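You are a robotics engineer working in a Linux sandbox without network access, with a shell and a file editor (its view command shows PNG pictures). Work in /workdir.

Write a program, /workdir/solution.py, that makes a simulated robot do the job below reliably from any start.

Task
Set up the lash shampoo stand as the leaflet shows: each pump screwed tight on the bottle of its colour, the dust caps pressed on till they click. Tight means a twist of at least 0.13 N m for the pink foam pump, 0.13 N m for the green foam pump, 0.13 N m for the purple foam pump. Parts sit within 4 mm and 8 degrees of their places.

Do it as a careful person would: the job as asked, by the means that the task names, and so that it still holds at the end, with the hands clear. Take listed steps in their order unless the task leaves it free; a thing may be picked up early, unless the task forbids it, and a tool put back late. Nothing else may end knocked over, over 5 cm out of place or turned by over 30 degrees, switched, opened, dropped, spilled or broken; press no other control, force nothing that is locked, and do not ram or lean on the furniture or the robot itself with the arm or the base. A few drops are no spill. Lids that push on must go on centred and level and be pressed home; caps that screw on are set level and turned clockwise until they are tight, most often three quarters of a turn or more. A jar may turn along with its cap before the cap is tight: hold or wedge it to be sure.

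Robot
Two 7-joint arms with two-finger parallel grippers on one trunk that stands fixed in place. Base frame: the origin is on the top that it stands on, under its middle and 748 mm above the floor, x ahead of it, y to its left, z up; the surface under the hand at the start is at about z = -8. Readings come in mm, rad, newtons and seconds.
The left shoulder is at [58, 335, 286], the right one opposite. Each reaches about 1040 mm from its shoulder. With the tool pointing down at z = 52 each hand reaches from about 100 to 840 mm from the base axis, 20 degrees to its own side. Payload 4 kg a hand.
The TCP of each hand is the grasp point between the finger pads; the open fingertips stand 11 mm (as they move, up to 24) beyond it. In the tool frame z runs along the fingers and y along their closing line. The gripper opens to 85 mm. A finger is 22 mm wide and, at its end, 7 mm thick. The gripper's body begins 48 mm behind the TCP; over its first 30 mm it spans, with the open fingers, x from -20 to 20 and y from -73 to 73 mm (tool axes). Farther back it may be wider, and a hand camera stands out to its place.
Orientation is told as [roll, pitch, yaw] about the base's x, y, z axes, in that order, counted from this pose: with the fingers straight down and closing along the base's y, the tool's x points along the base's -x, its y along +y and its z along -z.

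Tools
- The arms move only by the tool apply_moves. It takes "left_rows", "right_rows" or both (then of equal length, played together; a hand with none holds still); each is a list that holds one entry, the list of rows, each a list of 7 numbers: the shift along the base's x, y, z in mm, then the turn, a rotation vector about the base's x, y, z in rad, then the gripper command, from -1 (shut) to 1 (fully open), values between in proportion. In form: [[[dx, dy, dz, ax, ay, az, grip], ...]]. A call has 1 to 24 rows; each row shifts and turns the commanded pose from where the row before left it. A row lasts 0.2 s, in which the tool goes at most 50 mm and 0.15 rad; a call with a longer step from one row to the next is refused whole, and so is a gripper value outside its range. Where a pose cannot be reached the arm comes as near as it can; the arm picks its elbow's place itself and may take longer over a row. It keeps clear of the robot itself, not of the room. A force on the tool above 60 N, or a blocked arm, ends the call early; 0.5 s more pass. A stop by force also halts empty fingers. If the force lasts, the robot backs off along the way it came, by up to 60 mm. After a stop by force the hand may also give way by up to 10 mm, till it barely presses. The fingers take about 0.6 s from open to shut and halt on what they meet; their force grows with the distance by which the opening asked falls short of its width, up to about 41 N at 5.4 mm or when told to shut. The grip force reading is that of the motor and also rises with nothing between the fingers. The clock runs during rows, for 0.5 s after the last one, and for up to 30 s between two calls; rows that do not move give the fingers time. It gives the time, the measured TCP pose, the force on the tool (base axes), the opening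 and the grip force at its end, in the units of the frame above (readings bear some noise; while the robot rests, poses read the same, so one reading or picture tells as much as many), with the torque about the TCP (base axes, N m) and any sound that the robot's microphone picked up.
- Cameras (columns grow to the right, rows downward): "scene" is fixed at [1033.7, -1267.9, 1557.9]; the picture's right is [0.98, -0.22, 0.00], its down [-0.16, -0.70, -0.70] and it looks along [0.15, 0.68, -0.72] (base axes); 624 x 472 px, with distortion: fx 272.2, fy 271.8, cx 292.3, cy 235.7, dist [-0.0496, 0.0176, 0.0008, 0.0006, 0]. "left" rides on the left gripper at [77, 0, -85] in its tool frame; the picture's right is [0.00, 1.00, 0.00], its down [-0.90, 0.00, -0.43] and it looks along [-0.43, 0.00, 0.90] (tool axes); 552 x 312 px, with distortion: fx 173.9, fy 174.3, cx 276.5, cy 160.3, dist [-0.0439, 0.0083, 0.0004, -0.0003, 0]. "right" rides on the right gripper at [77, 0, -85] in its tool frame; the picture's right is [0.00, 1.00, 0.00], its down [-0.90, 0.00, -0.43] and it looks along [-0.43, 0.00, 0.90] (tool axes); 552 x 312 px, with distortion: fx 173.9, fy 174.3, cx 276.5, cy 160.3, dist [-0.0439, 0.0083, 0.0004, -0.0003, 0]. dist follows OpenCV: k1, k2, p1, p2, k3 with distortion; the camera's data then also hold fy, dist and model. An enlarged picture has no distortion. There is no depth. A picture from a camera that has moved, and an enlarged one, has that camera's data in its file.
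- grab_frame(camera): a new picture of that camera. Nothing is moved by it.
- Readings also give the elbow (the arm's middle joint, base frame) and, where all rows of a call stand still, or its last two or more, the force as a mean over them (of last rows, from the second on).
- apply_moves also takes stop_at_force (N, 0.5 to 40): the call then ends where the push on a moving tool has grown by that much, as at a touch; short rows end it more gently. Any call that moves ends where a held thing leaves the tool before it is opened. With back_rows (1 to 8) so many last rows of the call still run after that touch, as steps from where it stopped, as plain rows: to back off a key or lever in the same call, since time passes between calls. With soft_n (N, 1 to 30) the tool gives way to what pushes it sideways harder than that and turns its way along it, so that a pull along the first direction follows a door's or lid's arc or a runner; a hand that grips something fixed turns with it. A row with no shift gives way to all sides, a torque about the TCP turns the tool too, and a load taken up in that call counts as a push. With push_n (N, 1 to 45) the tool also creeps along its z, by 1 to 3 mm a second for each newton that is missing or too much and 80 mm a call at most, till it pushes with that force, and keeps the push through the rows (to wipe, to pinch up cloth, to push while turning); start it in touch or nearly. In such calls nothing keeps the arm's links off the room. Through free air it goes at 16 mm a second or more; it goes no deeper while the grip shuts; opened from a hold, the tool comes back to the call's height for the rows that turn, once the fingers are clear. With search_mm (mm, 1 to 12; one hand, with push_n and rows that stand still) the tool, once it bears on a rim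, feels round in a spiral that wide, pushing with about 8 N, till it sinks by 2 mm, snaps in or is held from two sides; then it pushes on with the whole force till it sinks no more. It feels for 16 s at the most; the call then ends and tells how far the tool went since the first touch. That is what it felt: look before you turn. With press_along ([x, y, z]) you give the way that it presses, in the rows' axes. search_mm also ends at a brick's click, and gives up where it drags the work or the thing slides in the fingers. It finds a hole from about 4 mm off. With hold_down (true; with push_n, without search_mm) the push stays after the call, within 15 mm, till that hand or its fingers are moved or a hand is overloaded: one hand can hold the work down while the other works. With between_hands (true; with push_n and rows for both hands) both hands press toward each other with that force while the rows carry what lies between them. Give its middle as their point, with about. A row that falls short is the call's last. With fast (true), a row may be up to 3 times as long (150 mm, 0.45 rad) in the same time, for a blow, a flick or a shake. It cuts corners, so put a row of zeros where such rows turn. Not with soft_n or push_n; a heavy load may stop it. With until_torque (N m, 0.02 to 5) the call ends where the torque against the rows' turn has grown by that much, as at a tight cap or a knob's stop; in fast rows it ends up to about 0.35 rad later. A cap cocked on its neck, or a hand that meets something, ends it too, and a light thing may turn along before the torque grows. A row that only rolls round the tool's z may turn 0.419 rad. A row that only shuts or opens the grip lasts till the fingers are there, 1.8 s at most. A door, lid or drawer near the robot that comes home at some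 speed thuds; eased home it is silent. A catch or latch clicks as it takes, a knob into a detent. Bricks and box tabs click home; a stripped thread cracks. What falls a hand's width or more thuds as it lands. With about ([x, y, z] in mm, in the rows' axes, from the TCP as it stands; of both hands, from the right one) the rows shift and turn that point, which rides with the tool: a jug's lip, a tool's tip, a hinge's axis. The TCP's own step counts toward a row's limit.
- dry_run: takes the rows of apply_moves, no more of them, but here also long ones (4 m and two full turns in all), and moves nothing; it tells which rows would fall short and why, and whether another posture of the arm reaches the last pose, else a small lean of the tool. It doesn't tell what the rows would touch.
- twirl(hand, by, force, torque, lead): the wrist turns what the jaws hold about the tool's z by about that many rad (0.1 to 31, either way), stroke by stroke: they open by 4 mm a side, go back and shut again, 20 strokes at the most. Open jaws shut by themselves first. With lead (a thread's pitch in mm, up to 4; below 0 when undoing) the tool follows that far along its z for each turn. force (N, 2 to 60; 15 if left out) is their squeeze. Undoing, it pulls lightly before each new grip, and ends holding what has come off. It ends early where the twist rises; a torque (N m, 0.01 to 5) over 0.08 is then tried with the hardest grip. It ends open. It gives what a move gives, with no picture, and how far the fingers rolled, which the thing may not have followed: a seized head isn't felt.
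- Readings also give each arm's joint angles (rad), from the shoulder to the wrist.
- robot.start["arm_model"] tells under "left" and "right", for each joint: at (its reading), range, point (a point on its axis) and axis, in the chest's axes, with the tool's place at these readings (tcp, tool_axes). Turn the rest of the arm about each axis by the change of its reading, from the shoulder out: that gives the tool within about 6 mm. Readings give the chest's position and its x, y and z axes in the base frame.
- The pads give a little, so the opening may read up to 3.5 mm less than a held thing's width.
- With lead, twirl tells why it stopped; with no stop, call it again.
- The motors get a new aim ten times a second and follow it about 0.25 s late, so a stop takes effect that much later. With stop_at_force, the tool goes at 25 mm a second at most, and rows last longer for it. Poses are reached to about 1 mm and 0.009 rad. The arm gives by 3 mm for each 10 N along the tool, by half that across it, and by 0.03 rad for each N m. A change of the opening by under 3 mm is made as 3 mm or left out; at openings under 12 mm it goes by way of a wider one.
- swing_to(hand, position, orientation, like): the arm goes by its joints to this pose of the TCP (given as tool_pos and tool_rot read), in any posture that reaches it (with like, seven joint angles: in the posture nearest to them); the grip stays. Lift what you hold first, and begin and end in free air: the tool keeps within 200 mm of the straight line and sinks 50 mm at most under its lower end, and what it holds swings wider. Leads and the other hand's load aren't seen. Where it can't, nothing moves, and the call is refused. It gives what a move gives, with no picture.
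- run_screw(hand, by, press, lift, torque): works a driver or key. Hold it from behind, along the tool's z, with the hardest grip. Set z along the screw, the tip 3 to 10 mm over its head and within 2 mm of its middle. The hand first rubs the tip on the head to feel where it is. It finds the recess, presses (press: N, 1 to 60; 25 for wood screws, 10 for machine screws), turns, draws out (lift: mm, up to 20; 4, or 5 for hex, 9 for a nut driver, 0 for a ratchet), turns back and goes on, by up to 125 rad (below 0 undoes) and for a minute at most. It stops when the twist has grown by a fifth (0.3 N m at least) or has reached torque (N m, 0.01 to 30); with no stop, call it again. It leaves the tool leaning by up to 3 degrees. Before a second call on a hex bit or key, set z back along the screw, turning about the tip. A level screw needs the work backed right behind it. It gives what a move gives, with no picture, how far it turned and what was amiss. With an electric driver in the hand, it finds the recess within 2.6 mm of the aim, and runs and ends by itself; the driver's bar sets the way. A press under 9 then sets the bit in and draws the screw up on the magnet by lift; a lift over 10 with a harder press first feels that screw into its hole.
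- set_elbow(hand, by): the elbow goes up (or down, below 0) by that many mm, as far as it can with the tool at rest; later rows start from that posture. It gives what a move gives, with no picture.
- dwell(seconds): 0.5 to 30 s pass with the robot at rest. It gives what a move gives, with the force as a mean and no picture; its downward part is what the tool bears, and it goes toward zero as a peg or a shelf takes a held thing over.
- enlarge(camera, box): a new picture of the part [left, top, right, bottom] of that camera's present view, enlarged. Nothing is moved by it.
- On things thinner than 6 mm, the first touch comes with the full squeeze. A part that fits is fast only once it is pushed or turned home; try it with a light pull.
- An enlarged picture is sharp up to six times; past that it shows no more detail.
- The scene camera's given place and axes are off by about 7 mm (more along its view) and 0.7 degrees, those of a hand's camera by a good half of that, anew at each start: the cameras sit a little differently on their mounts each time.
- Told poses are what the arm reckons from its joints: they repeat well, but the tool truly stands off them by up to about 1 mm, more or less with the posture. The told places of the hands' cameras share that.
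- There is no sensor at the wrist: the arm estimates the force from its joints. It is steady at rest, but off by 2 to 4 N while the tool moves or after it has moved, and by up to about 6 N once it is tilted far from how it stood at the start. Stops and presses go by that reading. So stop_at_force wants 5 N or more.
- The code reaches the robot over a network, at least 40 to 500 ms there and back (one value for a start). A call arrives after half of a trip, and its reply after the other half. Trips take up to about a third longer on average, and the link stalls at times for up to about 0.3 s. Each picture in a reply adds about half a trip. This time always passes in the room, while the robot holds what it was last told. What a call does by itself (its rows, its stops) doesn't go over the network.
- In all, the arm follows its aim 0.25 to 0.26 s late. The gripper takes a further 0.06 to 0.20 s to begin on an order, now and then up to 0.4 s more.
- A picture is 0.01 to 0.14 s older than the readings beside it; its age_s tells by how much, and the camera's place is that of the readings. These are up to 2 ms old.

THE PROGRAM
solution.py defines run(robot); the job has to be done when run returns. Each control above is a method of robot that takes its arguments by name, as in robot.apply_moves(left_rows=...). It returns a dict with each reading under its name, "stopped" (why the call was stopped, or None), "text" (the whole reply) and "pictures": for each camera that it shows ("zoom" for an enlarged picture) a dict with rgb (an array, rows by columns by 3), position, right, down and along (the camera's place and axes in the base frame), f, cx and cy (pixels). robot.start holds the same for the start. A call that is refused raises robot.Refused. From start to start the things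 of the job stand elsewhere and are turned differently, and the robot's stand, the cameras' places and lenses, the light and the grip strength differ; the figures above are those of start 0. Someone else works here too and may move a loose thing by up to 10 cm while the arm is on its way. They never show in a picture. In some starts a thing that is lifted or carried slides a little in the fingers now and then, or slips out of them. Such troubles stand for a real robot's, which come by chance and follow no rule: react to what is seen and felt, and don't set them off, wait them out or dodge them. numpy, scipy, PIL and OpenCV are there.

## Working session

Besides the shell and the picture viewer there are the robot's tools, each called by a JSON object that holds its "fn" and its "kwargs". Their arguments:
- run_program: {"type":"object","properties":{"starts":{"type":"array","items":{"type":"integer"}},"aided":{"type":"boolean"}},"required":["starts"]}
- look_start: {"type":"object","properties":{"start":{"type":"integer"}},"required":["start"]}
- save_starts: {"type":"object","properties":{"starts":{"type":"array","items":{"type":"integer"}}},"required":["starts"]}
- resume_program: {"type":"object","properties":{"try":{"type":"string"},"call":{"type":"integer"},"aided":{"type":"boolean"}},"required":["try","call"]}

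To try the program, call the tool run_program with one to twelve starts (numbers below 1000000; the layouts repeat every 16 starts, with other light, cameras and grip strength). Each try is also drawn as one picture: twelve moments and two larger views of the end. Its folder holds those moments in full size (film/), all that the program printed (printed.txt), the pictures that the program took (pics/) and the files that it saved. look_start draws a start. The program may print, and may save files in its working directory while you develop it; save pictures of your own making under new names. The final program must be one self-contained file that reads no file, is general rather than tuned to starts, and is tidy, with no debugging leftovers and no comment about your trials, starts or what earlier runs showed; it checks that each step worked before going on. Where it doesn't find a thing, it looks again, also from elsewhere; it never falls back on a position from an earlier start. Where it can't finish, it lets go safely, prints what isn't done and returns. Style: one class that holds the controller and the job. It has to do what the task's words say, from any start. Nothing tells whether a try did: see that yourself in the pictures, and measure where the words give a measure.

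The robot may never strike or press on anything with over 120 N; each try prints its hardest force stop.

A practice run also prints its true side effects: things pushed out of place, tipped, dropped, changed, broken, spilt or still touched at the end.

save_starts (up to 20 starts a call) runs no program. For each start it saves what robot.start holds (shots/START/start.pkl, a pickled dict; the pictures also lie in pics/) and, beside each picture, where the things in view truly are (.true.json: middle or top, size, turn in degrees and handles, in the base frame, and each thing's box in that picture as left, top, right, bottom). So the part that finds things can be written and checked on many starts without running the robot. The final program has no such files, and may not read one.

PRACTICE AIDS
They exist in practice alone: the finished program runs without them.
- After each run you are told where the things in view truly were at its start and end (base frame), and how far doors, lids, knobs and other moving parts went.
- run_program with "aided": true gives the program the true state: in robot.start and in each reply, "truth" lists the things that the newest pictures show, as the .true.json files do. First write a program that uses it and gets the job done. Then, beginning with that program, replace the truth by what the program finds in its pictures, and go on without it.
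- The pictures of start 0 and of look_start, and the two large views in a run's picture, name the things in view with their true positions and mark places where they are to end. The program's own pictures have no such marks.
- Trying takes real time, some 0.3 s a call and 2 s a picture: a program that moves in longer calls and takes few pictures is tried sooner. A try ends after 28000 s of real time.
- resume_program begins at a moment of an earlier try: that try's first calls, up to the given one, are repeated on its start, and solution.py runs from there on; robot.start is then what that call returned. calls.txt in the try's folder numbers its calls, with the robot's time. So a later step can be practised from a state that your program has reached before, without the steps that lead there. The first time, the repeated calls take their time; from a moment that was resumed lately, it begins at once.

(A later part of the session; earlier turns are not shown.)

View /workdir/runs/002_start1/pics/000_scene.png

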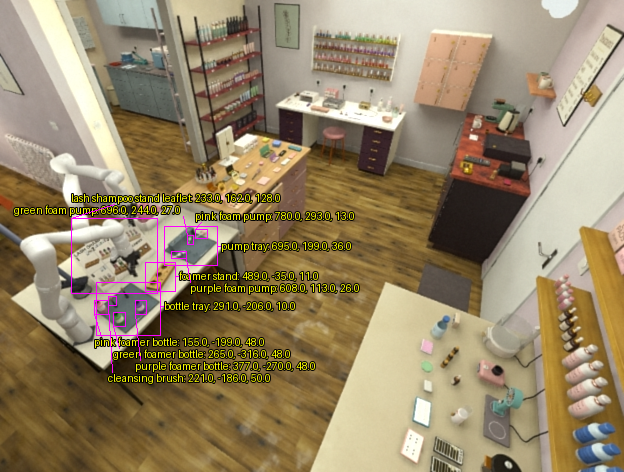

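View /workdir/runs/002_start1/pics/000_left.png

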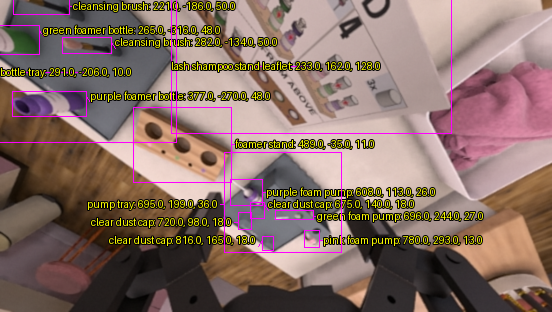

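```bash
cd /workdir; python3 -c "
import json,pickle,glob
for s in range(16):
    try: 
        T={}
        for c in ['scene','left','right']:
            for t in json.load(open(f'shots/{s}/pics/000_{c}.true.json'))['things']:
                T[(t['name'],tuple(t['centre']))]=t
    except Exception as e: continue
    st=pickle.load(open(f'shots/{s}/start.pkl','rb'))
    print('==',s,st['left_tool_pos'],st['right_tool_pos'])
    for k,t in sorted(T.items()):
        print('   ',t['name'],t['centre'],t.get('size'),t.get('yaw'),t.get('tilt'),t.get('foot_top_z'))
"
cat > solution.py <<'E'
from PIL import Image
def run(robot):
    for i,b in enumerate([[80,205,184,295],[100,270,204,350],[150,215,254,295]]):
        r=robot.enlarge(camera='scene',box=b)
        print(r['text']); print({k:v['rgb'].shape for k,v in r['pictures'].items()})
    r=robot.enlarge(camera='left',box=[150,0,370,124]); print(r['text'])
    print({k:{a:(b if a!='rgb' else b.shape) for a,b in v.items()} for k,v in r['pictures'].items()})
    r=robot.enlarge(camera='left',box=[160,100,330,240]); print(r['text'])
    print({k:{a:(b if a!='rgb' else b.shape) for a,b in v.items()} for k,v in r['pictures'].items()})
    r=robot.enlarge(camera='left',box=[40,40,180,145]); print(r['text'])
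    r=robot.enlarge(camera='left',box=[0,0,552,312]); print(r['text'])
    print({k:{a:(b if a!='rgb' else b.shape) for a,b in v.items()} for k,v in r['pictures'].items()})
    print(robot.start.get('truth'))
E
```

```text
== 0 [514.2, 267.1, 280.7] [432.1, -157.3, 301.6]
    bottle tray [324.0, -255.0, 7.0] [250.0, 280.0, 30.0] 49.0 0 [-8.0, 22.0]
    cleansing brush [252.0, -246.0, 47.0] [15.0, 15.0, 98.0] 49.0 0 [-2.0, 96.0]
    cleansing brush [305.0, -185.0, 47.0] [15.0, 15.0, 98.0] 49.0 0 [-2.0, 96.0]
    clear dust cap [645.0, 1.0, 9.0] [35.0, 35.0, 34.0] 4.0 0 [-8.0, 26.0]
    clear dust cap [742.0, 120.0, 15.0] [35.0, 35.0, 34.0] 68.0 0 [-2.0, 32.0]
    clear dust cap [781.0, 159.0, 15.0] [35.0, 35.0, 34.0] 126.0 0 [-2.0, 32.0]
    foamer stand [460.0, -53.0, 8.0] [210.0, 90.0, 32.0] -64.0 0 [-8.0, 24.0]
    green foam pump [546.0, 381.0, 10.0] [37.0, 37.0, 115.0] -48.0 90 [-15.0, 36.0]
    green foamer bottle [418.0, -305.0, 45.0] [40.0, 40.0, 95.0] 46.0 0 [-2.0, 93.0]
    lash shampoo stand leaflet [253.0, 150.0, 124.0] [420.0, 193.0, 265.0] 43.0 0 [-8.0, 257.0]
    pink foam pump [783.0, 386.0, 10.0] [37.0, 37.0, 115.0] -159.0 90 [-12.0, 32.0]
    pink foamer bottle [366.0, -166.0, 45.0] [40.0, 40.0, 95.0] 146.0 0 [-2.0, 93.0]
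    pink staff t-shirt [344.0, 597.0, 40.0] None None None None
    pump tray [673.0, 182.0, 33.0] [250.0, 280.0, 82.0] 48.0 0 [-8.0, 74.0]
    purple foam pump [641.0, 204.0, 16.0] [37.0, 37.0, 115.0] -23.0 90 [-2.0, 35.0]
    purple foamer bottle [239.0, -175.0, 45.0] [40.0, 40.0, 95.0] -148.0 0 [-2.0, 93.0]
== 1 [413.8, 200.1, 320.5] [424.8, -177.1, 264.8]
    bottle tray [291.0, -206.0, 10.0] [250.0, 280.0, 30.0] 41.0 0 [-5.0, 25.0]
    cleansing brush [221.0, -186.0, 50.0] [15.0, 15.0, 98.0] 41.0 0 [1.0, 99.0]
    cleansing brush [282.0, -134.0, 50.0] [15.0, 15.0, 98.0] 41.0 0 [1.0, 99.0]
    clear dust cap [675.0, 140.0, 18.0] [35.0, 35.0, 34.0] -31.0 0 [1.0, 35.0]
    clear dust cap [720.0, 98.0, 18.0] [35.0, 35.0, 34.0] 145.0 0 [1.0, 35.0]
    clear dust cap [816.0, 165.0, 18.0] [35.0, 35.0, 34.0] -150.0 0 [1.0, 35.0]
    foamer stand [489.0, -35.0, 11.0] [210.0, 90.0, 32.0] 59.0 0 [-5.0, 27.0]
    green foam pump [696.0, 244.0, 27.0] [37.0, 37.0, 115.0] 176.0 106 [-11.0, 64.0]
    green foamer bottle [265.0, -316.0, 48.0] [40.0, 40.0, 95.0] 75.0 0 [1.0, 96.0]
    lash shampoo stand leaflet [233.0, 162.0, 128.0] [420.0, 193.0, 265.0] 41.0 0 [-5.0, 260.0]
    pink foam pump [780.0, 293.0, 13.0] [37.0, 37.0, 115.0] 123.0 90 [-9.0, 35.0]
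    pink foamer bottle [155.0, -199.0, 48.0] [40.0, 40.0, 95.0] 99.0 0 [1.0, 96.0]
    pump tray [695.0, 199.0, 36.0] [250.0, 280.0, 82.0] 43.0 0 [-5.0, 77.0]
    purple foam pump [608.0, 113.0, 26.0] [37.0, 37.0, 115.0] 0.0 106 [-11.0, 63.0]
    purple foamer bottle [377.0, -270.0, 48.0] [40.0, 40.0, 95.0] 168.0 0 [1.0, 96.0]
== 2 [440.6, 130.9, 297.2] [432.7, -156.2, 320.6]
    bottle tray [296.0, -305.0, 9.0] [250.0, 280.0, 30.0] 45.0 0 [-6.0, 24.0]
    cleansing brush [226.0, -291.0, 49.0] [15.0, 15.0, 98.0] 45.0 0 [0.0, 98.0]
    cleansing brush [282.0, -234.0, 49.0] [15.0, 15.0, 98.0] 45.0 0 [0.0, 98.0]
    clear dust cap [702.0, -31.0, 17.0] [35.0, 35.0, 34.0] -81.0 0 [0.0, 34.0]
    clear dust cap [754.0, 49.0, 17.0] [35.0, 35.0, 34.0] 45.0 0 [0.0, 34.0]
    clear dust cap [833.0, 54.0, 17.0] [35.0, 35.0, 34.0] 142.0 0 [0.0, 34.0]
    foamer stand [495.0, -72.0, 10.0] [210.0, 90.0, 32.0] -39.0 0 [-6.0, 26.0]
    green foam pump [605.0, 180.0, 18.0] [37.0, 37.0, 115.0] -23.0 90 [0.0, 37.0]
    green foamer bottle [206.0, -334.0, 47.0] [40.0, 40.0, 95.0] 145.0 0 [0.0, 95.0]
    lash shampoo stand leaflet [298.0, 103.0, 126.0] [420.0, 193.0, 265.0] 45.0 0 [-6.0, 259.0]
    pink foam pump [704.0, 319.0, 19.0] [37.0, 37.0, 115.0] 88.0 106 [-19.0, 58.0]
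    pink foamer bottle [345.0, -245.0, 47.0] [40.0, 40.0, 95.0] -162.0 0 [0.0, 95.0]
    pump tray [712.0, 91.0, 35.0] [250.0, 280.0, 82.0] 45.0 0 [-6.0, 76.0]
    purple foam pump [619.0, 32.0, 18.0] [37.0, 37.0, 115.0] 29.0 90 [0.0, 37.0]
    purple foamer bottle [428.0, -294.0, 47.0] [40.0, 40.0, 95.0] 52.0 0 [0.0, 95.0]
== 3 [414.3, 200.0, 284.5] [429.8, -163.1, 314.1]
    bottle tray [306.0, -264.0, 6.0] [250.0, 280.0, 30.0] 45.0 0 [-9.0, 21.0]
    cleansing brush [236.0, -250.0, 46.0] [15.0, 15.0, 98.0] 45.0 0 [-3.0, 95.0]
    cleansing brush [292.0, -193.0, 46.0] [15.0, 15.0, 98.0] 45.0 0 [-3.0, 95.0]
    clear dust cap [683.0, 63.0, 14.0] [35.0, 35.0, 34.0] -33.0 0 [-3.0, 31.0]
    clear dust cap [743.0, 162.0, 14.0] [35.0, 35.0, 34.0] -13.0 0 [-3.0, 31.0]
    clear dust cap [756.0, 220.0, 14.0] [35.0, 35.0, 34.0] 52.0 0 [-3.0, 31.0]
    foamer stand [446.0, 0.0, 7.0] [210.0, 90.0, 32.0] -107.0 0 [-9.0, 23.0]
    green foam pump [642.0, 166.0, 16.0] [37.0, 37.0, 115.0] -111.0 90 [-3.0, 34.0]
    green foamer bottle [367.0, -289.0, 45.0] [40.0, 40.0, 95.0] 144.0 0 [-3.0, 92.0]
    lash shampoo stand leaflet [281.0, 132.0, 124.0] [420.0, 193.0, 265.0] 52.0 0 [-9.0, 257.0]
    pink foam pump [736.0, 315.0, 10.0] [37.0, 37.0, 115.0] 79.0 90 [-9.0, 28.0]
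    pink foamer bottle [197.0, -209.0, 45.0] [40.0, 40.0, 95.0] 83.0 0 [-3.0, 92.0]
    pump tray [664.0, 200.0, 32.0] [250.0, 280.0, 82.0] 52.0 0 [-9.0, 73.0]
    purple foam pump [510.0, 211.0, 16.0] [37.0, 37.0, 115.0] 7.0 90 [-3.0, 34.0]
    purple foamer bottle [330.0, -402.0, 45.0] [40.0, 40.0, 95.0] -145.0 0 [-3.0, 92.0]
== 4 [507.4, 316.9, 282.6] [369.8, -69.6, 343.4]
    bottle tray [499.0, -195.0, 13.0] [250.0, 280.0, 30.0] 82.0 0 [-2.0, 28.0]
    cleansing brush [433.0, -226.0, 53.0] [15.0, 15.0, 98.0] 82.0 0 [4.0, 102.0]
    cleansing brush [445.0, -147.0, 53.0] [15.0, 15.0, 98.0] 82.0 0 [4.0, 102.0]
    clear dust cap [649.0, 330.0, 21.0] [35.0, 35.0, 34.0] 59.0 0 [4.0, 38.0]
    clear dust cap [661.0, 403.0, 21.0] [35.0, 35.0, 34.0] -93.0 0 [4.0, 38.0]
    clear dust cap [664.0, 475.0, 21.0] [35.0, 35.0, 34.0] -88.0 0 [4.0, 38.0]
    foamer stand [514.0, 90.0, 14.0] [210.0, 90.0, 32.0] -112.0 0 [-2.0, 30.0]
    green foam pump [557.0, 437.0, 22.0] [37.0, 37.0, 115.0] 47.0 90 [4.0, 41.0]
    green foamer bottle [473.0, -237.0, 51.0] [40.0, 40.0, 95.0] 85.0 0 [4.0, 99.0]
    lash shampoo stand leaflet [252.0, 198.0, 130.0] [420.0, 193.0, 265.0] 84.0 0 [-2.0, 263.0]
    pink foam pump [537.0, 360.0, 22.0] [37.0, 37.0, 115.0] 26.0 90 [4.0, 41.0]
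    pink foamer bottle [531.0, -129.0, 51.0] [40.0, 40.0, 95.0] 40.0 0 [4.0, 99.0]
    pump tray [557.0, 420.0, 39.0] [250.0, 280.0, 82.0] 84.0 0 [-2.0, 80.0]
    purple foam pump [445.0, 321.0, 31.0] [37.0, 37.0, 115.0] 86.0 110 [-14.0, 75.0]
    purple foamer bottle [530.0, -298.0, 51.0] [40.0, 40.0, 95.0] -151.0 0 [4.0, 99.0]
== 5 [466.6, 366.0, 247.1] [454.9, -65.0, 255.7]
    bottle tray [553.0, -171.0, 13.0] [250.0, 280.0, 30.0] 83.0 0 [-2.0, 28.0]
    cleansing brush [489.0, -204.0, 53.0] [15.0, 15.0, 98.0] 83.0 0 [4.0, 102.0]
    cleansing brush [499.0, -124.0, 53.0] [15.0, 15.0, 98.0] 83.0 0 [4.0, 102.0]
    clear dust cap [653.0, 335.0, 21.0] [35.0, 35.0, 34.0] 75.0 0 [4.0, 38.0]
    clear dust cap [707.0, 343.0, 21.0] [35.0, 35.0, 34.0] -110.0 0 [4.0, 38.0]
    clear dust cap [742.0, 457.0, 21.0] [35.0, 35.0, 34.0] 113.0 0 [4.0, 38.0]
    foamer stand [592.0, 127.0, 14.0] [210.0, 90.0, 32.0] -92.0 0 [-2.0, 30.0]
    green foam pump [621.0, 444.0, 22.0] [37.0, 37.0, 115.0] 135.0 90 [4.0, 41.0]
    green foamer bottle [638.0, -259.0, 51.0] [40.0, 40.0, 95.0] -104.0 0 [4.0, 99.0]
    lash shampoo stand leaflet [289.0, 92.0, 131.0] [420.0, 193.0, 265.0] 88.0 0 [-2.0, 263.0]
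    pink foam pump [602.0, 374.0, 22.0] [37.0, 37.0, 115.0] 85.0 90 [4.0, 41.0]
    pink foamer bottle [561.0, -91.0, 51.0] [40.0, 40.0, 95.0] 90.0 0 [4.0, 99.0]
    pump tray [613.0, 420.0, 39.0] [250.0, 280.0, 82.0] 75.0 0 [-2.0, 80.0]
    purple foam pump [487.0, 473.0, 22.0] [37.0, 37.0, 115.0] 18.0 90 [4.0, 41.0]
    purple foamer bottle [553.0, -271.0, 51.0] [40.0, 40.0, 95.0] -80.0 0 [4.0, 99.0]
== 6 [407.8, 212.9, 315.0] [423.2, -180.4, 330.7]
    bottle tray [309.0, -172.0, 6.0] [250.0, 280.0, 30.0] 41.0 0 [-9.0, 21.0]
    cleansing brush [239.0, -153.0, 46.0] [15.0, 15.0, 98.0] 41.0 0 [-3.0, 95.0]
    cleansing brush [299.0, -100.0, 46.0] [15.0, 15.0, 98.0] 41.0 0 [-3.0, 95.0]
    clear dust cap [668.0, 92.0, 14.0] [35.0, 35.0, 34.0] 42.0 0 [-3.0, 31.0]
    clear dust cap [722.0, 167.0, 14.0] [35.0, 35.0, 34.0] 8.0 0 [-3.0, 31.0]
    clear dust cap [793.0, 141.0, 14.0] [35.0, 35.0, 34.0] -92.0 0 [-3.0, 31.0]
    foamer stand [440.0, -3.0, 7.0] [210.0, 90.0, 32.0] -43.0 0 [-9.0, 23.0]
    green foam pump [526.0, 208.0, 21.0] [37.0, 37.0, 115.0] -116.0 92 [-3.0, 46.0]
    green foamer bottle [424.0, -213.0, 45.0] [40.0, 40.0, 95.0] 131.0 0 [-3.0, 92.0]
    lash shampoo stand leaflet [292.0, 183.0, 124.0] [420.0, 193.0, 265.0] 42.0 0 [-9.0, 257.0]
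    pink foam pump [473.0, 92.0, 10.0] [37.0, 37.0, 115.0] 30.0 90 [-16.0, 36.0]
    pink foamer bottle [306.0, -283.0, 45.0] [40.0, 40.0, 95.0] 37.0 0 [-3.0, 92.0]
    pump tray [681.0, 185.0, 32.0] [250.0, 280.0, 82.0] 42.0 0 [-9.0, 73.0]
    purple foam pump [725.0, 0.0, 10.0] [37.0, 37.0, 115.0] -28.0 89 [-15.0, 34.0]
    purple foamer bottle [175.0, -166.0, 45.0] [40.0, 40.0, 95.0] -45.0 0 [-3.0, 92.0]
== 7 [397.8, 510.6, 283.7] [519.4, -450.6, 300.4]
    cleansing brush [574.0, 5.0, 51.0] [15.0, 15.0, 98.0] 87.0 0 [2.0, 100.0]
    cleansing brush [578.0, 84.0, 51.0] [15.0, 15.0, 98.0] 87.0 0 [2.0, 100.0]
    clear dust cap [585.0, 645.0, 19.0] [35.0, 35.0, 34.0] 4.0 0 [2.0, 36.0]
    clear dust cap [591.0, 564.0, 19.0] [35.0, 35.0, 34.0] 57.0 0 [2.0, 36.0]
    clear dust cap [647.0, 639.0, 19.0] [35.0, 35.0, 34.0] 75.0 0 [2.0, 36.0]
    foamer stand [606.0, 344.0, 12.0] [210.0, 90.0, 32.0] -165.0 0 [-4.0, 28.0]
    green foam pump [530.0, 626.0, 21.0] [37.0, 37.0, 115.0] -168.0 90 [2.0, 40.0]
    green foamer bottle [606.0, -58.0, 50.0] [40.0, 40.0, 95.0] -9.0 0 [2.0, 97.0]
    lash shampoo stand leaflet [292.0, 184.0, 129.0] [420.0, 193.0, 265.0] 100.0 0 [-4.0, 262.0]
    pink foam pump [456.0, 709.0, 27.0] [37.0, 37.0, 115.0] 78.0 106 [-9.0, 64.0]
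    pink foamer bottle [627.0, 55.0, 50.0] [40.0, 40.0, 95.0] 38.0 0 [2.0, 97.0]
    pump tray [561.0, 624.0, 37.0] [250.0, 280.0, 82.0] 98.0 0 [-4.0, 78.0]
    purple foam pump [524.0, 389.0, 14.0] [37.0, 37.0, 115.0] 101.0 90 [-7.0, 36.0]
    purple foamer bottle [525.0, 112.0, 50.0] [40.0, 40.0, 95.0] -58.0 0 [2.0, 97.0]
== 8 [418.7, 189.8, 308.0] [487.4, -240.2, 286.5]
    bottle tray [245.0, -207.0, 7.0] [250.0, 280.0, 30.0] 51.0 0 [-8.0, 22.0]
    cleansing brush [173.0, -201.0, 47.0] [15.0, 15.0, 98.0] 51.0 0 [-2.0, 96.0]
    cleansing brush [222.0, -138.0, 47.0] [15.0, 15.0, 98.0] 51.0 0 [-2.0, 96.0]
    clear dust cap [622.0, 24.0, 9.0] [35.0, 35.0, 34.0] 139.0 0 [-8.0, 26.0]
    clear dust cap [624.0, 125.0, 15.0] [35.0, 35.0, 34.0] 61.0 0 [-2.0, 32.0]
    clear dust cap [737.0, 171.0, 15.0] [35.0, 35.0, 34.0] -17.0 0 [-2.0, 32.0]
    foamer stand [434.0, 20.0, 8.0] [210.0, 90.0, 32.0] 105.0 0 [-8.0, 24.0]
    green foam pump [657.0, 251.0, 16.0] [37.0, 37.0, 115.0] -3.0 90 [-6.0, 38.0]
    green foamer bottle [142.0, -154.0, 45.0] [40.0, 40.0, 95.0] 24.0 0 [-2.0, 93.0]
    lash shampoo stand leaflet [261.0, 206.0, 124.0] [420.0, 193.0, 265.0] 44.0 0 [-8.0, 257.0]
    pink foam pump [615.0, 287.0, 16.0] [37.0, 37.0, 115.0] -43.0 90 [-5.0, 37.0]
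    pink foamer bottle [305.0, -201.0, 45.0] [40.0, 40.0, 95.0] 36.0 0 [-2.0, 93.0]
    pump tray [663.0, 226.0, 33.0] [250.0, 280.0, 82.0] 50.0 0 [-8.0, 74.0]
    purple foam pump [787.0, 153.0, 23.0] [37.0, 37.0, 115.0] 90.0 106 [-14.0, 59.0]
    purple foamer bottle [289.0, -328.0, 45.0] [40.0, 40.0, 95.0] 51.0 0 [-2.0, 93.0]
== 9 [538.8, 365.0, 256.0] [446.6, -107.9, 310.5]
    bottle tray [310.0, -243.0, 9.0] [250.0, 280.0, 30.0] 56.0 0 [-6.0, 24.0]
    cleansing brush [238.0, -242.0, 49.0] [15.0, 15.0, 98.0] 56.0 0 [0.0, 98.0]
    cleansing brush [283.0, -176.0, 49.0] [15.0, 15.0, 98.0] 56.0 0 [0.0, 98.0]
    clear dust cap [709.0, 103.0, 17.0] [35.0, 35.0, 34.0] 52.0 0 [0.0, 34.0]
    clear dust cap [765.0, 255.0, 17.0] [35.0, 35.0, 34.0] 55.0 0 [0.0, 34.0]
    foamer stand [492.0, 14.0, 10.0] [210.0, 90.0, 32.0] 141.0 0 [-6.0, 26.0]
    green foam pump [649.0, 217.0, 18.0] [37.0, 37.0, 115.0] 134.0 90 [-4.0, 39.0]
    green foamer bottle [212.0, -183.0, 47.0] [40.0, 40.0, 95.0] -58.0 0 [0.0, 95.0]
    lash shampoo stand leaflet [244.0, 154.0, 126.0] [420.0, 193.0, 265.0] 54.0 0 [-6.0, 259.0]
    linen tub [325.0, 659.0, 36.0] [310.0, 250.0, 85.0] 51.0 0 [-6.0, 79.0]
    pink foam pump [725.0, 325.0, 17.0] [37.0, 37.0, 115.0] 165.0 88 [-12.0, 45.0]
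    pink foamer bottle [318.0, -132.0, 47.0] [40.0, 40.0, 95.0] 17.0 0 [0.0, 95.0]
    pink staff t-shirt [317.0, 636.0, 42.0] None None None None
    pump tray [678.0, 253.0, 35.0] [250.0, 280.0, 82.0] 52.0 0 [-6.0, 76.0]
    purple foam pump [533.0, 230.0, 18.0] [37.0, 37.0, 115.0] 18.0 90 [-4.0, 39.0]
    purple foamer bottle [435.0, -265.0, 47.0] [40.0, 40.0, 95.0] 25.0 0 [0.0, 95.0]
== 10 [442.0, 126.6, 267.0] [429.9, -163.4, 339.2]
    bottle tray [326.0, -299.0, 14.0] [250.0, 280.0, 30.0] 46.0 0 [-1.0, 29.0]
    cleansing brush [255.0, -287.0, 54.0] [15.0, 15.0, 98.0] 46.0 0 [5.0, 103.0]
    cleansing brush [311.0, -229.0, 54.0] [15.0, 15.0, 98.0] 46.0 0 [5.0, 103.0]
    clear dust cap [713.0, -30.0, 16.0] [35.0, 35.0, 34.0] -124.0 0 [-1.0, 33.0]
    clear dust cap [774.0, 58.0, 22.0] [35.0, 35.0, 34.0] 6.0 0 [5.0, 39.0]
    clear dust cap [807.0, 126.0, 22.0] [35.0, 35.0, 34.0] -67.0 0 [5.0, 39.0]
    foamer stand [502.0, -58.0, 15.0] [210.0, 90.0, 32.0] 26.0 0 [-1.0, 31.0]
    green foam pump [687.0, 139.0, 23.0] [37.0, 37.0, 115.0] 101.0 90 [1.0, 45.0]
    green foamer bottle [343.0, -182.0, 52.0] [40.0, 40.0, 95.0] 20.0 0 [5.0, 100.0]
    lash shampoo stand leaflet [290.0, 135.0, 131.0] [420.0, 193.0, 265.0] 45.0 0 [-1.0, 264.0]
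    pink foam pump [714.0, 330.0, 30.0] [37.0, 37.0, 115.0] -72.0 106 [-10.0, 70.0]
    pink foamer bottle [322.0, -404.0, 52.0] [40.0, 40.0, 95.0] -12.0 0 [5.0, 100.0]
    pump tray [714.0, 165.0, 40.0] [250.0, 280.0, 82.0] 48.0 0 [-1.0, 81.0]
    purple foam pump [776.0, 228.0, 21.0] [37.0, 37.0, 115.0] 161.0 85 [-6.0, 49.0]
    purple foamer bottle [419.0, -324.0, 52.0] [40.0, 40.0, 95.0] 59.0 0 [5.0, 100.0]
== 11 [487.7, 240.5, 307.0] [421.1, -183.2, 265.3]
    bottle tray [354.0, -265.0, 8.0] [250.0, 280.0, 30.0] 55.0 0 [-7.0, 23.0]
    cleansing brush [282.0, -263.0, 48.0] [15.0, 15.0, 98.0] 55.0 0 [-1.0, 97.0]
    cleansing brush [328.0, -198.0, 48.0] [15.0, 15.0, 98.0] 55.0 0 [-1.0, 97.0]
    clear dust cap [696.0, 89.0, 16.0] [35.0, 35.0, 34.0] -65.0 0 [-1.0, 33.0]
    clear dust cap [760.0, 239.0, 16.0] [35.0, 35.0, 34.0] 65.0 0 [-1.0, 33.0]
    clear dust cap [780.0, 146.0, 16.0] [35.0, 35.0, 34.0] -85.0 0 [-1.0, 33.0]
    foamer stand [490.0, -33.0, 9.0] [210.0, 90.0, 32.0] -139.0 0 [-7.0, 25.0]
    green foam pump [609.0, 108.0, 11.0] [37.0, 37.0, 115.0] -86.0 90 [-7.0, 30.0]
    green foamer bottle [499.0, -262.0, 46.0] [40.0, 40.0, 95.0] -132.0 0 [-1.0, 94.0]
    lash shampoo stand leaflet [300.0, 149.0, 125.0] [420.0, 193.0, 265.0] 57.0 0 [-7.0, 258.0]
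    pink foam pump [693.0, 374.0, 17.0] [37.0, 37.0, 115.0] -42.0 90 [-9.0, 43.0]
    pink foamer bottle [309.0, -136.0, 46.0] [40.0, 40.0, 95.0] 89.0 0 [-1.0, 94.0]
    pump tray [700.0, 204.0, 34.0] [250.0, 280.0, 82.0] 51.0 0 [-7.0, 75.0]
    purple foam pump [686.0, 193.0, 17.0] [37.0, 37.0, 115.0] 106.0 90 [-1.0, 36.0]
    purple foamer bottle [313.0, -342.0, 46.0] [40.0, 40.0, 95.0] -25.0 0 [-1.0, 94.0]
== 13 [487.8, 239.7, 323.9] [433.5, -153.5, 271.7]
    bottle tray [339.0, -248.0, 13.0] [250.0, 280.0, 30.0] 54.0 0 [-2.0, 28.0]
    cleansing brush [267.0, -244.0, 53.0] [15.0, 15.0, 98.0] 54.0 0 [4.0, 102.0]
    cleansing brush [314.0, -180.0, 53.0] [15.0, 15.0, 98.0] 54.0 0 [4.0, 102.0]
    clear dust cap [641.0, 59.0, 15.0] [35.0, 35.0, 34.0] -10.0 0 [-2.0, 32.0]
    clear dust cap [756.0, 122.0, 21.0] [35.0, 35.0, 34.0] 22.0 0 [4.0, 38.0]
    clear dust cap [810.0, 190.0, 21.0] [35.0, 35.0, 34.0] 153.0 0 [4.0, 38.0]
    foamer stand [530.0, -30.0, 14.0] [210.0, 90.0, 32.0] 167.0 0 [-2.0, 30.0]
    green foam pump [574.0, 314.0, 23.0] [37.0, 37.0, 115.0] 72.0 106 [-17.0, 64.0]
    green foamer bottle [230.0, -217.0, 52.0] [40.0, 40.0, 95.0] 67.0 0 [4.0, 99.0]
    lash shampoo stand leaflet [262.0, 142.0, 131.0] [420.0, 193.0, 265.0] 51.0 0 [-2.0, 264.0]
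    pink foam pump [691.0, 209.0, 23.0] [37.0, 37.0, 115.0] 106.0 90 [4.0, 41.0]
    pink foamer bottle [371.0, -184.0, 52.0] [40.0, 40.0, 95.0] 35.0 0 [4.0, 99.0]
    pump tray [686.0, 217.0, 39.0] [250.0, 280.0, 82.0] 51.0 0 [-2.0, 80.0]
    purple foam pump [869.0, 399.0, 24.0] [37.0, 37.0, 115.0] -39.0 106 [-16.0, 63.0]
    purple foamer bottle [288.0, -299.0, 52.0] [40.0, 40.0, 95.0] -105.0 0 [4.0, 99.0]
== 15 [423.5, 499.7, 302.9] [376.3, -1.5, 340.5]
    cleansing brush [618.0, -92.0, 46.0] [15.0, 15.0, 98.0] 104.0 0 [-3.0, 95.0]
    cleansing brush [637.0, -170.0, 46.0] [15.0, 15.0, 98.0] 104.0 0 [-3.0, 95.0]
    clear dust cap [651.0, 408.0, 14.0] [35.0, 35.0, 34.0] 137.0 0 [-3.0, 31.0]
    clear dust cap [669.0, 577.0, 14.0] [35.0, 35.0, 34.0] 91.0 0 [-3.0, 31.0]
    clear dust cap [726.0, 450.0, 14.0] [35.0, 35.0, 34.0] 17.0 0 [-3.0, 31.0]
    foamer stand [652.0, 202.0, 7.0] [210.0, 90.0, 32.0] 132.0 0 [-9.0, 23.0]
    green foam pump [609.0, 519.0, 15.0] [37.0, 37.0, 115.0] -28.0 90 [-7.0, 37.0]
    green foamer bottle [806.0, -116.0, 44.0] [40.0, 40.0, 95.0] -40.0 0 [-3.0, 92.0]
    lash shampoo stand leaflet [338.0, 170.0, 124.0] [420.0, 193.0, 265.0] 88.0 0 [-9.0, 256.0]
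    pink foam pump [474.0, 532.0, 15.0] [37.0, 37.0, 115.0] -59.0 90 [-6.0, 37.0]
    pink foamer bottle [554.0, -63.0, 44.0] [40.0, 40.0, 95.0] 8.0 0 [-3.0, 92.0]
    pink staff t-shirt [75.0, 554.0, 40.0] None None None None
    pump tray [610.0, 503.0, 32.0] [250.0, 280.0, 82.0] 91.0 0 [-9.0, 73.0]
    purple foam pump [511.0, 388.0, 22.0] [37.0, 37.0, 115.0] 49.0 106 [-18.0, 63.0]
    purple foamer bottle [763.0, -25.0, 44.0] [40.0, 40.0, 95.0] -26.0 0 [-3.0, 92.0]
```

{"fn": "run_program", "kwargs": {"starts": [0], "aided": true}}

```text
start 0: the program ran to its end; ended at 1 s after 7 calls; force stops 0; side effects: none; picture: runs/003_start0/film.png
truly, at the start (base frame, mm): foamer stand middle [460.0, -53.0, 8.0], turned -64.0 degrees; pink foamer bottle middle [366.0, -166.0, 45.0], turned 146.0 degrees; green foamer bottle middle [418.0, -305.0, 45.0], turned 46.0 degrees; purple foamer bottle middle [239.0, -175.0, 45.0], turned -148.0 degrees; cleansing brush middle [252.0, -246.0, 47.0], turned 49.0 degrees; cleansing brush middle [305.0, -185.0, 47.0], turned 49.0 degrees; pink foam pump middle [783.0, 386.0, 10.0], turned -159.0 degrees; clear dust cap middle [645.0, 1.0, 9.0], turned 4.0 degrees; green foam pump middle [546.0, 381.0, 10.0], turned -48.0 degrees; clear dust cap middle [742.0, 120.0, 15.0], turned 68.0 degrees; purple foam pump middle [641.0, 204.0, 16.0], turned -23.0 degrees; clear dust cap middle [781.0, 159.0, 15.0], turned 126.0 degrees; pump tray middle [673.0, 182.0, 33.0], turned 48.0 degrees; bottle tray middle [324.0, -255.0, 7.0], turned 49.0 degrees; lash shampoo stand leaflet middle [253.0, 150.0, 124.0], turned 43.0 degrees; pink staff t-shirt middle [344.0, 597.0, 40.0], its own corners (two of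 the hem, then the upper outer ends) [[420.0, 541.0, 0.0], [324.0, 590.0, -2.0], [490.0, 640.0, 8.0], [356.0, 507.0, -2.0]], the middle of its top edge [283.0, 695.0, 1.0], 12% lying open
truly, at the end (base frame, mm): foamer stand middle [460.0, -53.0, 8.0], turned -64.0 degrees; pink foamer bottle middle [366.0, -166.0, 45.0], turned 146.0 degrees; green foamer bottle middle [418.0, -305.0, 45.0], turned 46.0 degrees; purple foamer bottle middle [239.0, -175.0, 45.0], turned -148.0 degrees; cleansing brush middle [252.0, -246.0, 47.0], turned 49.0 degrees; cleansing brush middle [305.0, -185.0, 47.0], turned 49.0 degrees; pink foam pump middle [783.0, 386.0, 10.0], turned -159.0 degrees; clear dust cap middle [645.0, 1.0, 9.0], turned 4.0 degrees; green foam pump middle [546.0, 381.0, 10.0], turned -48.0 degrees; clear dust cap middle [742.0, 120.0, 15.0], turned 68.0 degrees; purple foam pump middle [641.0, 204.0, 16.0], turned -23.0 degrees; clear dust cap middle [781.0, 159.0, 15.0], turned 126.0 degrees; pump tray middle [673.0, 182.0, 33.0], turned 48.0 degrees; bottle tray middle [324.0, -255.0, 7.0], turned 49.0 degrees; lash shampoo stand leaflet middle [253.0, 150.0, 124.0], turned 43.0 degrees; pink staff t-shirt middle [344.0, 597.0, 40.0], its own corners (two of the hem, then the upper outer ends) [[420.0, 541.0, 0.0], [324.0, 590.0, -2.0], [490.0, 640.0, 8.0], [356.0, 507.0, -2.0]], the middle of its top edge [283.0, 695.0, 1.0], 12% lying open
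b': (315, 552, 3)}}
[{'name': 'foamer stand', 'centre': [460.0, -53.0, 8.0], 'size': [210.0, 90.0, 32.0], 'yaw': -64.0, 'tilt': 0, 'foot_top_z': [-8.0, 24.0]}, {'name': 'pink foamer bottle', 'centre': [366.0, -166.0, 45.0], 'size': [40.0, 40.0, 95.0], 'yaw': 146.0, 'tilt': 0, 'foot_top_z': [-2.0, 93.0]}, {'name': 'green foamer bottle', 'centre': [418.0, -305.0, 45.0], 'size': [40.0, 40.0, 95.0], 'yaw': 46.0, 'tilt': 0, 'foot_top_z': [-2.0, 93.0]}, {'name': 'purple foamer bottle', 'centre': [239.0, -175.0, 45.0], 'size': [40.0, 40.0, 95.0], 'yaw': -148.0, 'tilt': 0, 'foot_top_z': [-2.0, 93.0]}, {'name': 'cleansing brush', 'centre': [252.0, -246.0, 47.0], 'size': [15.0, 15.0, 98.0], 'yaw': 49.0, 'tilt': 0, 'foot_top_z': [-2.0, 96.0]}, {'name': 'cleansing brush', 'centre': [305.0, -185.0, 47.0], 'size': [15.0, 15.0, 98.0], 'yaw': 49.0, 'tilt': 0, 'foot_top_z': [-2.0, 96.0]}, {'name': 'pink foam pump', 'centre': [783.0, 386.0, 10.0], 'size': [37.0, 37.0, 115.0], 'yaw': -159.0, 'tilt': 90, 'foot_top_z': [-12.0, 32.0]}, {'name': 'clear dust cap', 'centre': [645.0, 1.0, 9.0], 'size': [35.0, 35.0, 34.0], 'yaw': 4.0, 'tilt': 0, 'foot_top_z': [-8.0, 26.0]}, {'name': 'green foam pump', 'centre': [546.0, 381.0, 10.0], 'size': [37.0, 37.0, 115.0], 'yaw': -48.0, 'tilt': 90, 'foot_top_z': [-15.0, 36.0]}, {'name': 'clear dust cap', 'centre': [742.0, 120.0, 15.0], 'size': [35.0, 35.0, 34.0], 'yaw': 68.0, 'tilt': 0, 'foot_top_z': [-2.0, 32.0]}, {'name': 'purple foam pump', 'centre': [641.0, 204.0, 16.0], 'size': [37.0, 37.0, 115.0], 'yaw': -23.0, 'tilt': 90, 'foot_top_z': [-2.0, 35.0]}, {'name': 'clear dust cap', 'centre': [781.0, 159.0, 15.0], 'size': [35.0, 35.0, 34.0], 'yaw': 126.0, 'tilt': 0, 'foot_top_z': [-2.0, 32.0]}, {'name': 'pump tray', 'centre': [673.0, 182.0, 33.0], 'size': [250.0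, 280.0, 82.0], 'yaw': 48.0, 'tilt': 0, 'foot_top_z': [-8.0, 74.0]}, {'name': 'bottle tray', 'centre': [324.0, -255.0, 7.0], 'size': [250.0, 280.0, 30.0], 'yaw': 49.0, 'tilt': 0, 'foot_top_z': [-8.0, 22.0]}, {'name': 'lash shampoo stand leaflet', 'centre': [253.0, 150.0, 124.0], 'size': [420.0, 193.0, 265.0], 'yaw': 43.0, 'tilt': 0, 'foot_top_z': [-8.0, 257.0]}, {'name': 'pink staff t-shirt', 'centre': [344.0, 597.0, 40.0], 'corners': [[348.0, 729.0, -2.0], [246.0, 583.0, 58.0], [365.0, 484.0, 0.0], [490.0, 665.0, 4.0]], 'top_z': 141.0, 'own_corners': [[420.0, 541.0, 0.0], [324.0, 590.0, -2.0], [490.0, 640.0, 8.0], [356.0, 507.0, -2.0]], 'lies_open': 0.12, 'neck': [283.0, 695.0, 1.0]}]
```

```bash
cd /workdir; ls -R runs/003_start0; cat runs/003_start0/printed.txt | cut -c1-600 | head -60; cat runs/003_start0/calls.txt
```

```text
runs/003_start0:
calls.txt
film
film.png
pics
printed.txt
solution.py

runs/003_start0/film:
00_0s.png
01_0s.png
02_0s.png
03_0s.png
04_0s.png
05_0s.png
06_1s.png
07_1s.png
08_1s.png
09_1s.png
10_1s.png
11_1s.png

runs/003_start0/pics:
000_left.json
000_left.png
000_right.json
000_right.png
000_scene.json
000_scene.png
001_zoom.json
001_zoom.png
002_zoom.json
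002_zoom.png
003_zoom.json
003_zoom.png
004_zoom.json
004_zoom.png
005_zoom.json
005_zoom.png
006_zoom.json
006_zoom.png
007_zoom.json
007_zoom.png
5.09 times; it has an f, cx and cy of its own
{'zoom': (471, 624, 3)}
5.68 times; it has an f, cx and cy of its own
{'zoom': (471, 624, 3)}
5.80 times; it has an f, cx and cy of its own
{'zoom': (471, 624, 3)}
2.39 times; it has an f, cx and cy of its own
{'zoom': {'position': array([436.9, 267.4, 365.2]), 'right': array([6.0e-04, 1.0e+00, 2.5e-03]), 'down': array([ 0.9027, -0.0016,  0.4303]), 'along': array([ 0.4303,  0.0019, -0.9027]), 'f': 415.0, 'cx': 317.6, 'cy': 401.0, 'age_s': 0.029, 'rgb': (315, 552, 3)}}
2.20 times; it has an f, cx and cy of its own
{'zoom': {'position': array([436.9, 267.3, 365.2]), 'right': array([6.0e-04, 1.0e+00, 2.4e-03]), 'down': array([ 0.9027, -0.0015,  0.4302]), 'along': array([ 0.4302,  0.0019, -0.9027]), 'f': 382.0, 'cx': 347.6, 'cy': 135.2, 'age_s': 0.05, 'rgb': (315, 552, 3)}}
2.81 times; it has an f, cx and cy of its own
0.94 times; it has an f, cx and cy of its own
{'zoom': {'position': array([436.9, 267.3, 365.2]), 'right': array([5.0e-04, 1.0e+00, 2.4e-03]), 'down': array([ 0.9027, -0.0015,  0.4302]), 'along': array([ 0.4302,  0.0019, -0.9027]), 'f': 163.9, 'cx': 276.0, 'cy': 160.5, 'age_s': 0.023, 'rgb': (315, 552, 3)}}
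[{'name': 'foamer stand', 'centre': [460.0, -53.0, 8.0], 'size': [210.0, 90.0, 32.0], 'yaw': -64.0, 'tilt': 0, 'foot_top_z': [-8.0, 24.0]}, {'name': 'pink foamer bottle', 'centre': [366.0, -166.0, 45.0], 'size': [40.0, 40.0, 95.0], 'yaw': 146.0, 'tilt': 0, 'foot_top_z': [-2.0, 93.0]}, {'name': 'green foamer bottle', 'centre': [418.0, -305.0, 45.0], 'size': [40.0, 40.0, 95.0], 'yaw': 46.0, 'tilt': 0, 'foot_top_z': [-2.0, 93.0]}, {'name': 'purple foamer bottle', 'centre': [239.0, -175.0, 45.0], 'size': [40.0, 40.0, 95.0], 'yaw': -148.0, 'tilt': 0, 'foot_top_z': [-2.0, 93.0]}, {'name': 'cleansing
1 0.1 s enlarge
2 0.1 s enlarge
3 0.3 s enlarge
4 0.4 s enlarge
5 0.5 s enlarge
6 0.6 s enlarge
7 0.8 s enlarge
```

View /workdir/runs/003_start0/film.png

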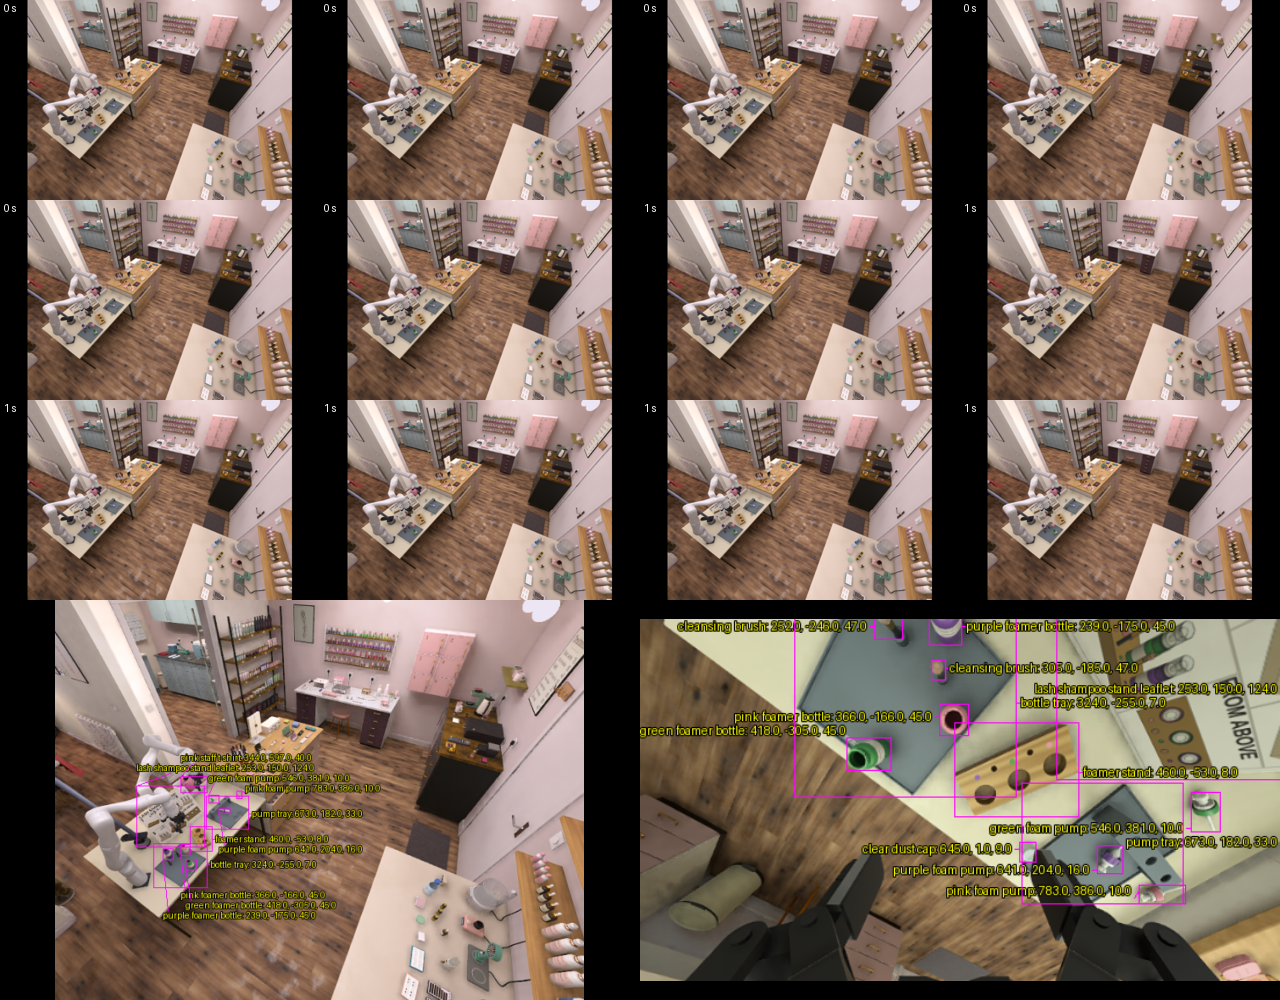

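View /workdir/runs/003_start0/pics/001_zoom.png

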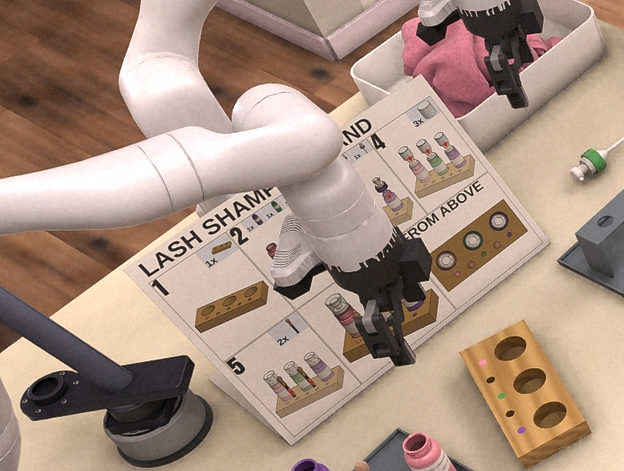

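```bash
cd /workdir; mkdir -p tmp; cat > mont.py <<'E'
import sys,cv2,numpy as np
def mont(files,out,cols=2,scale=1.0):
    ims=[cv2.imread(f) if isinstance(f,str) else f for f in files]
    ims=[cv2.resize(i,None,fx=scale,fy=scale,interpolation=cv2.INTER_CUBIC if scale>1 else cv2.INTER_AREA) for i in ims]
    h=max(i.shape[0] for i in ims); w=max(i.shape[1] for i in ims)
    rows=(len(ims)+cols-1)//cols
    M=np.zeros((rows*h,cols*w,3),np.uint8)
    for k,i in enumerate(ims):
        M[k//cols*h:k//cols*h+i.shape[0],k%cols*w:k%cols*w+i.shape[1]]=i
        if isinstance(files[k],str): cv2.putText(M,files[k].split('/')[-1][:-4],(k%cols*w+3,k//cols*h+12),0,0.4,(0,255,255),1)
    cv2.imwrite(out,M)
if __name__=='__main__':
    mont(sys.argv[4:],sys.argv[1],int(sys.argv[2]),float(sys.argv[3]))
E
python3 mont.py tmp/m.png 2 1 runs/003_start0/pics/00[2-6]_zoom.png
```

```text
(no output)
```

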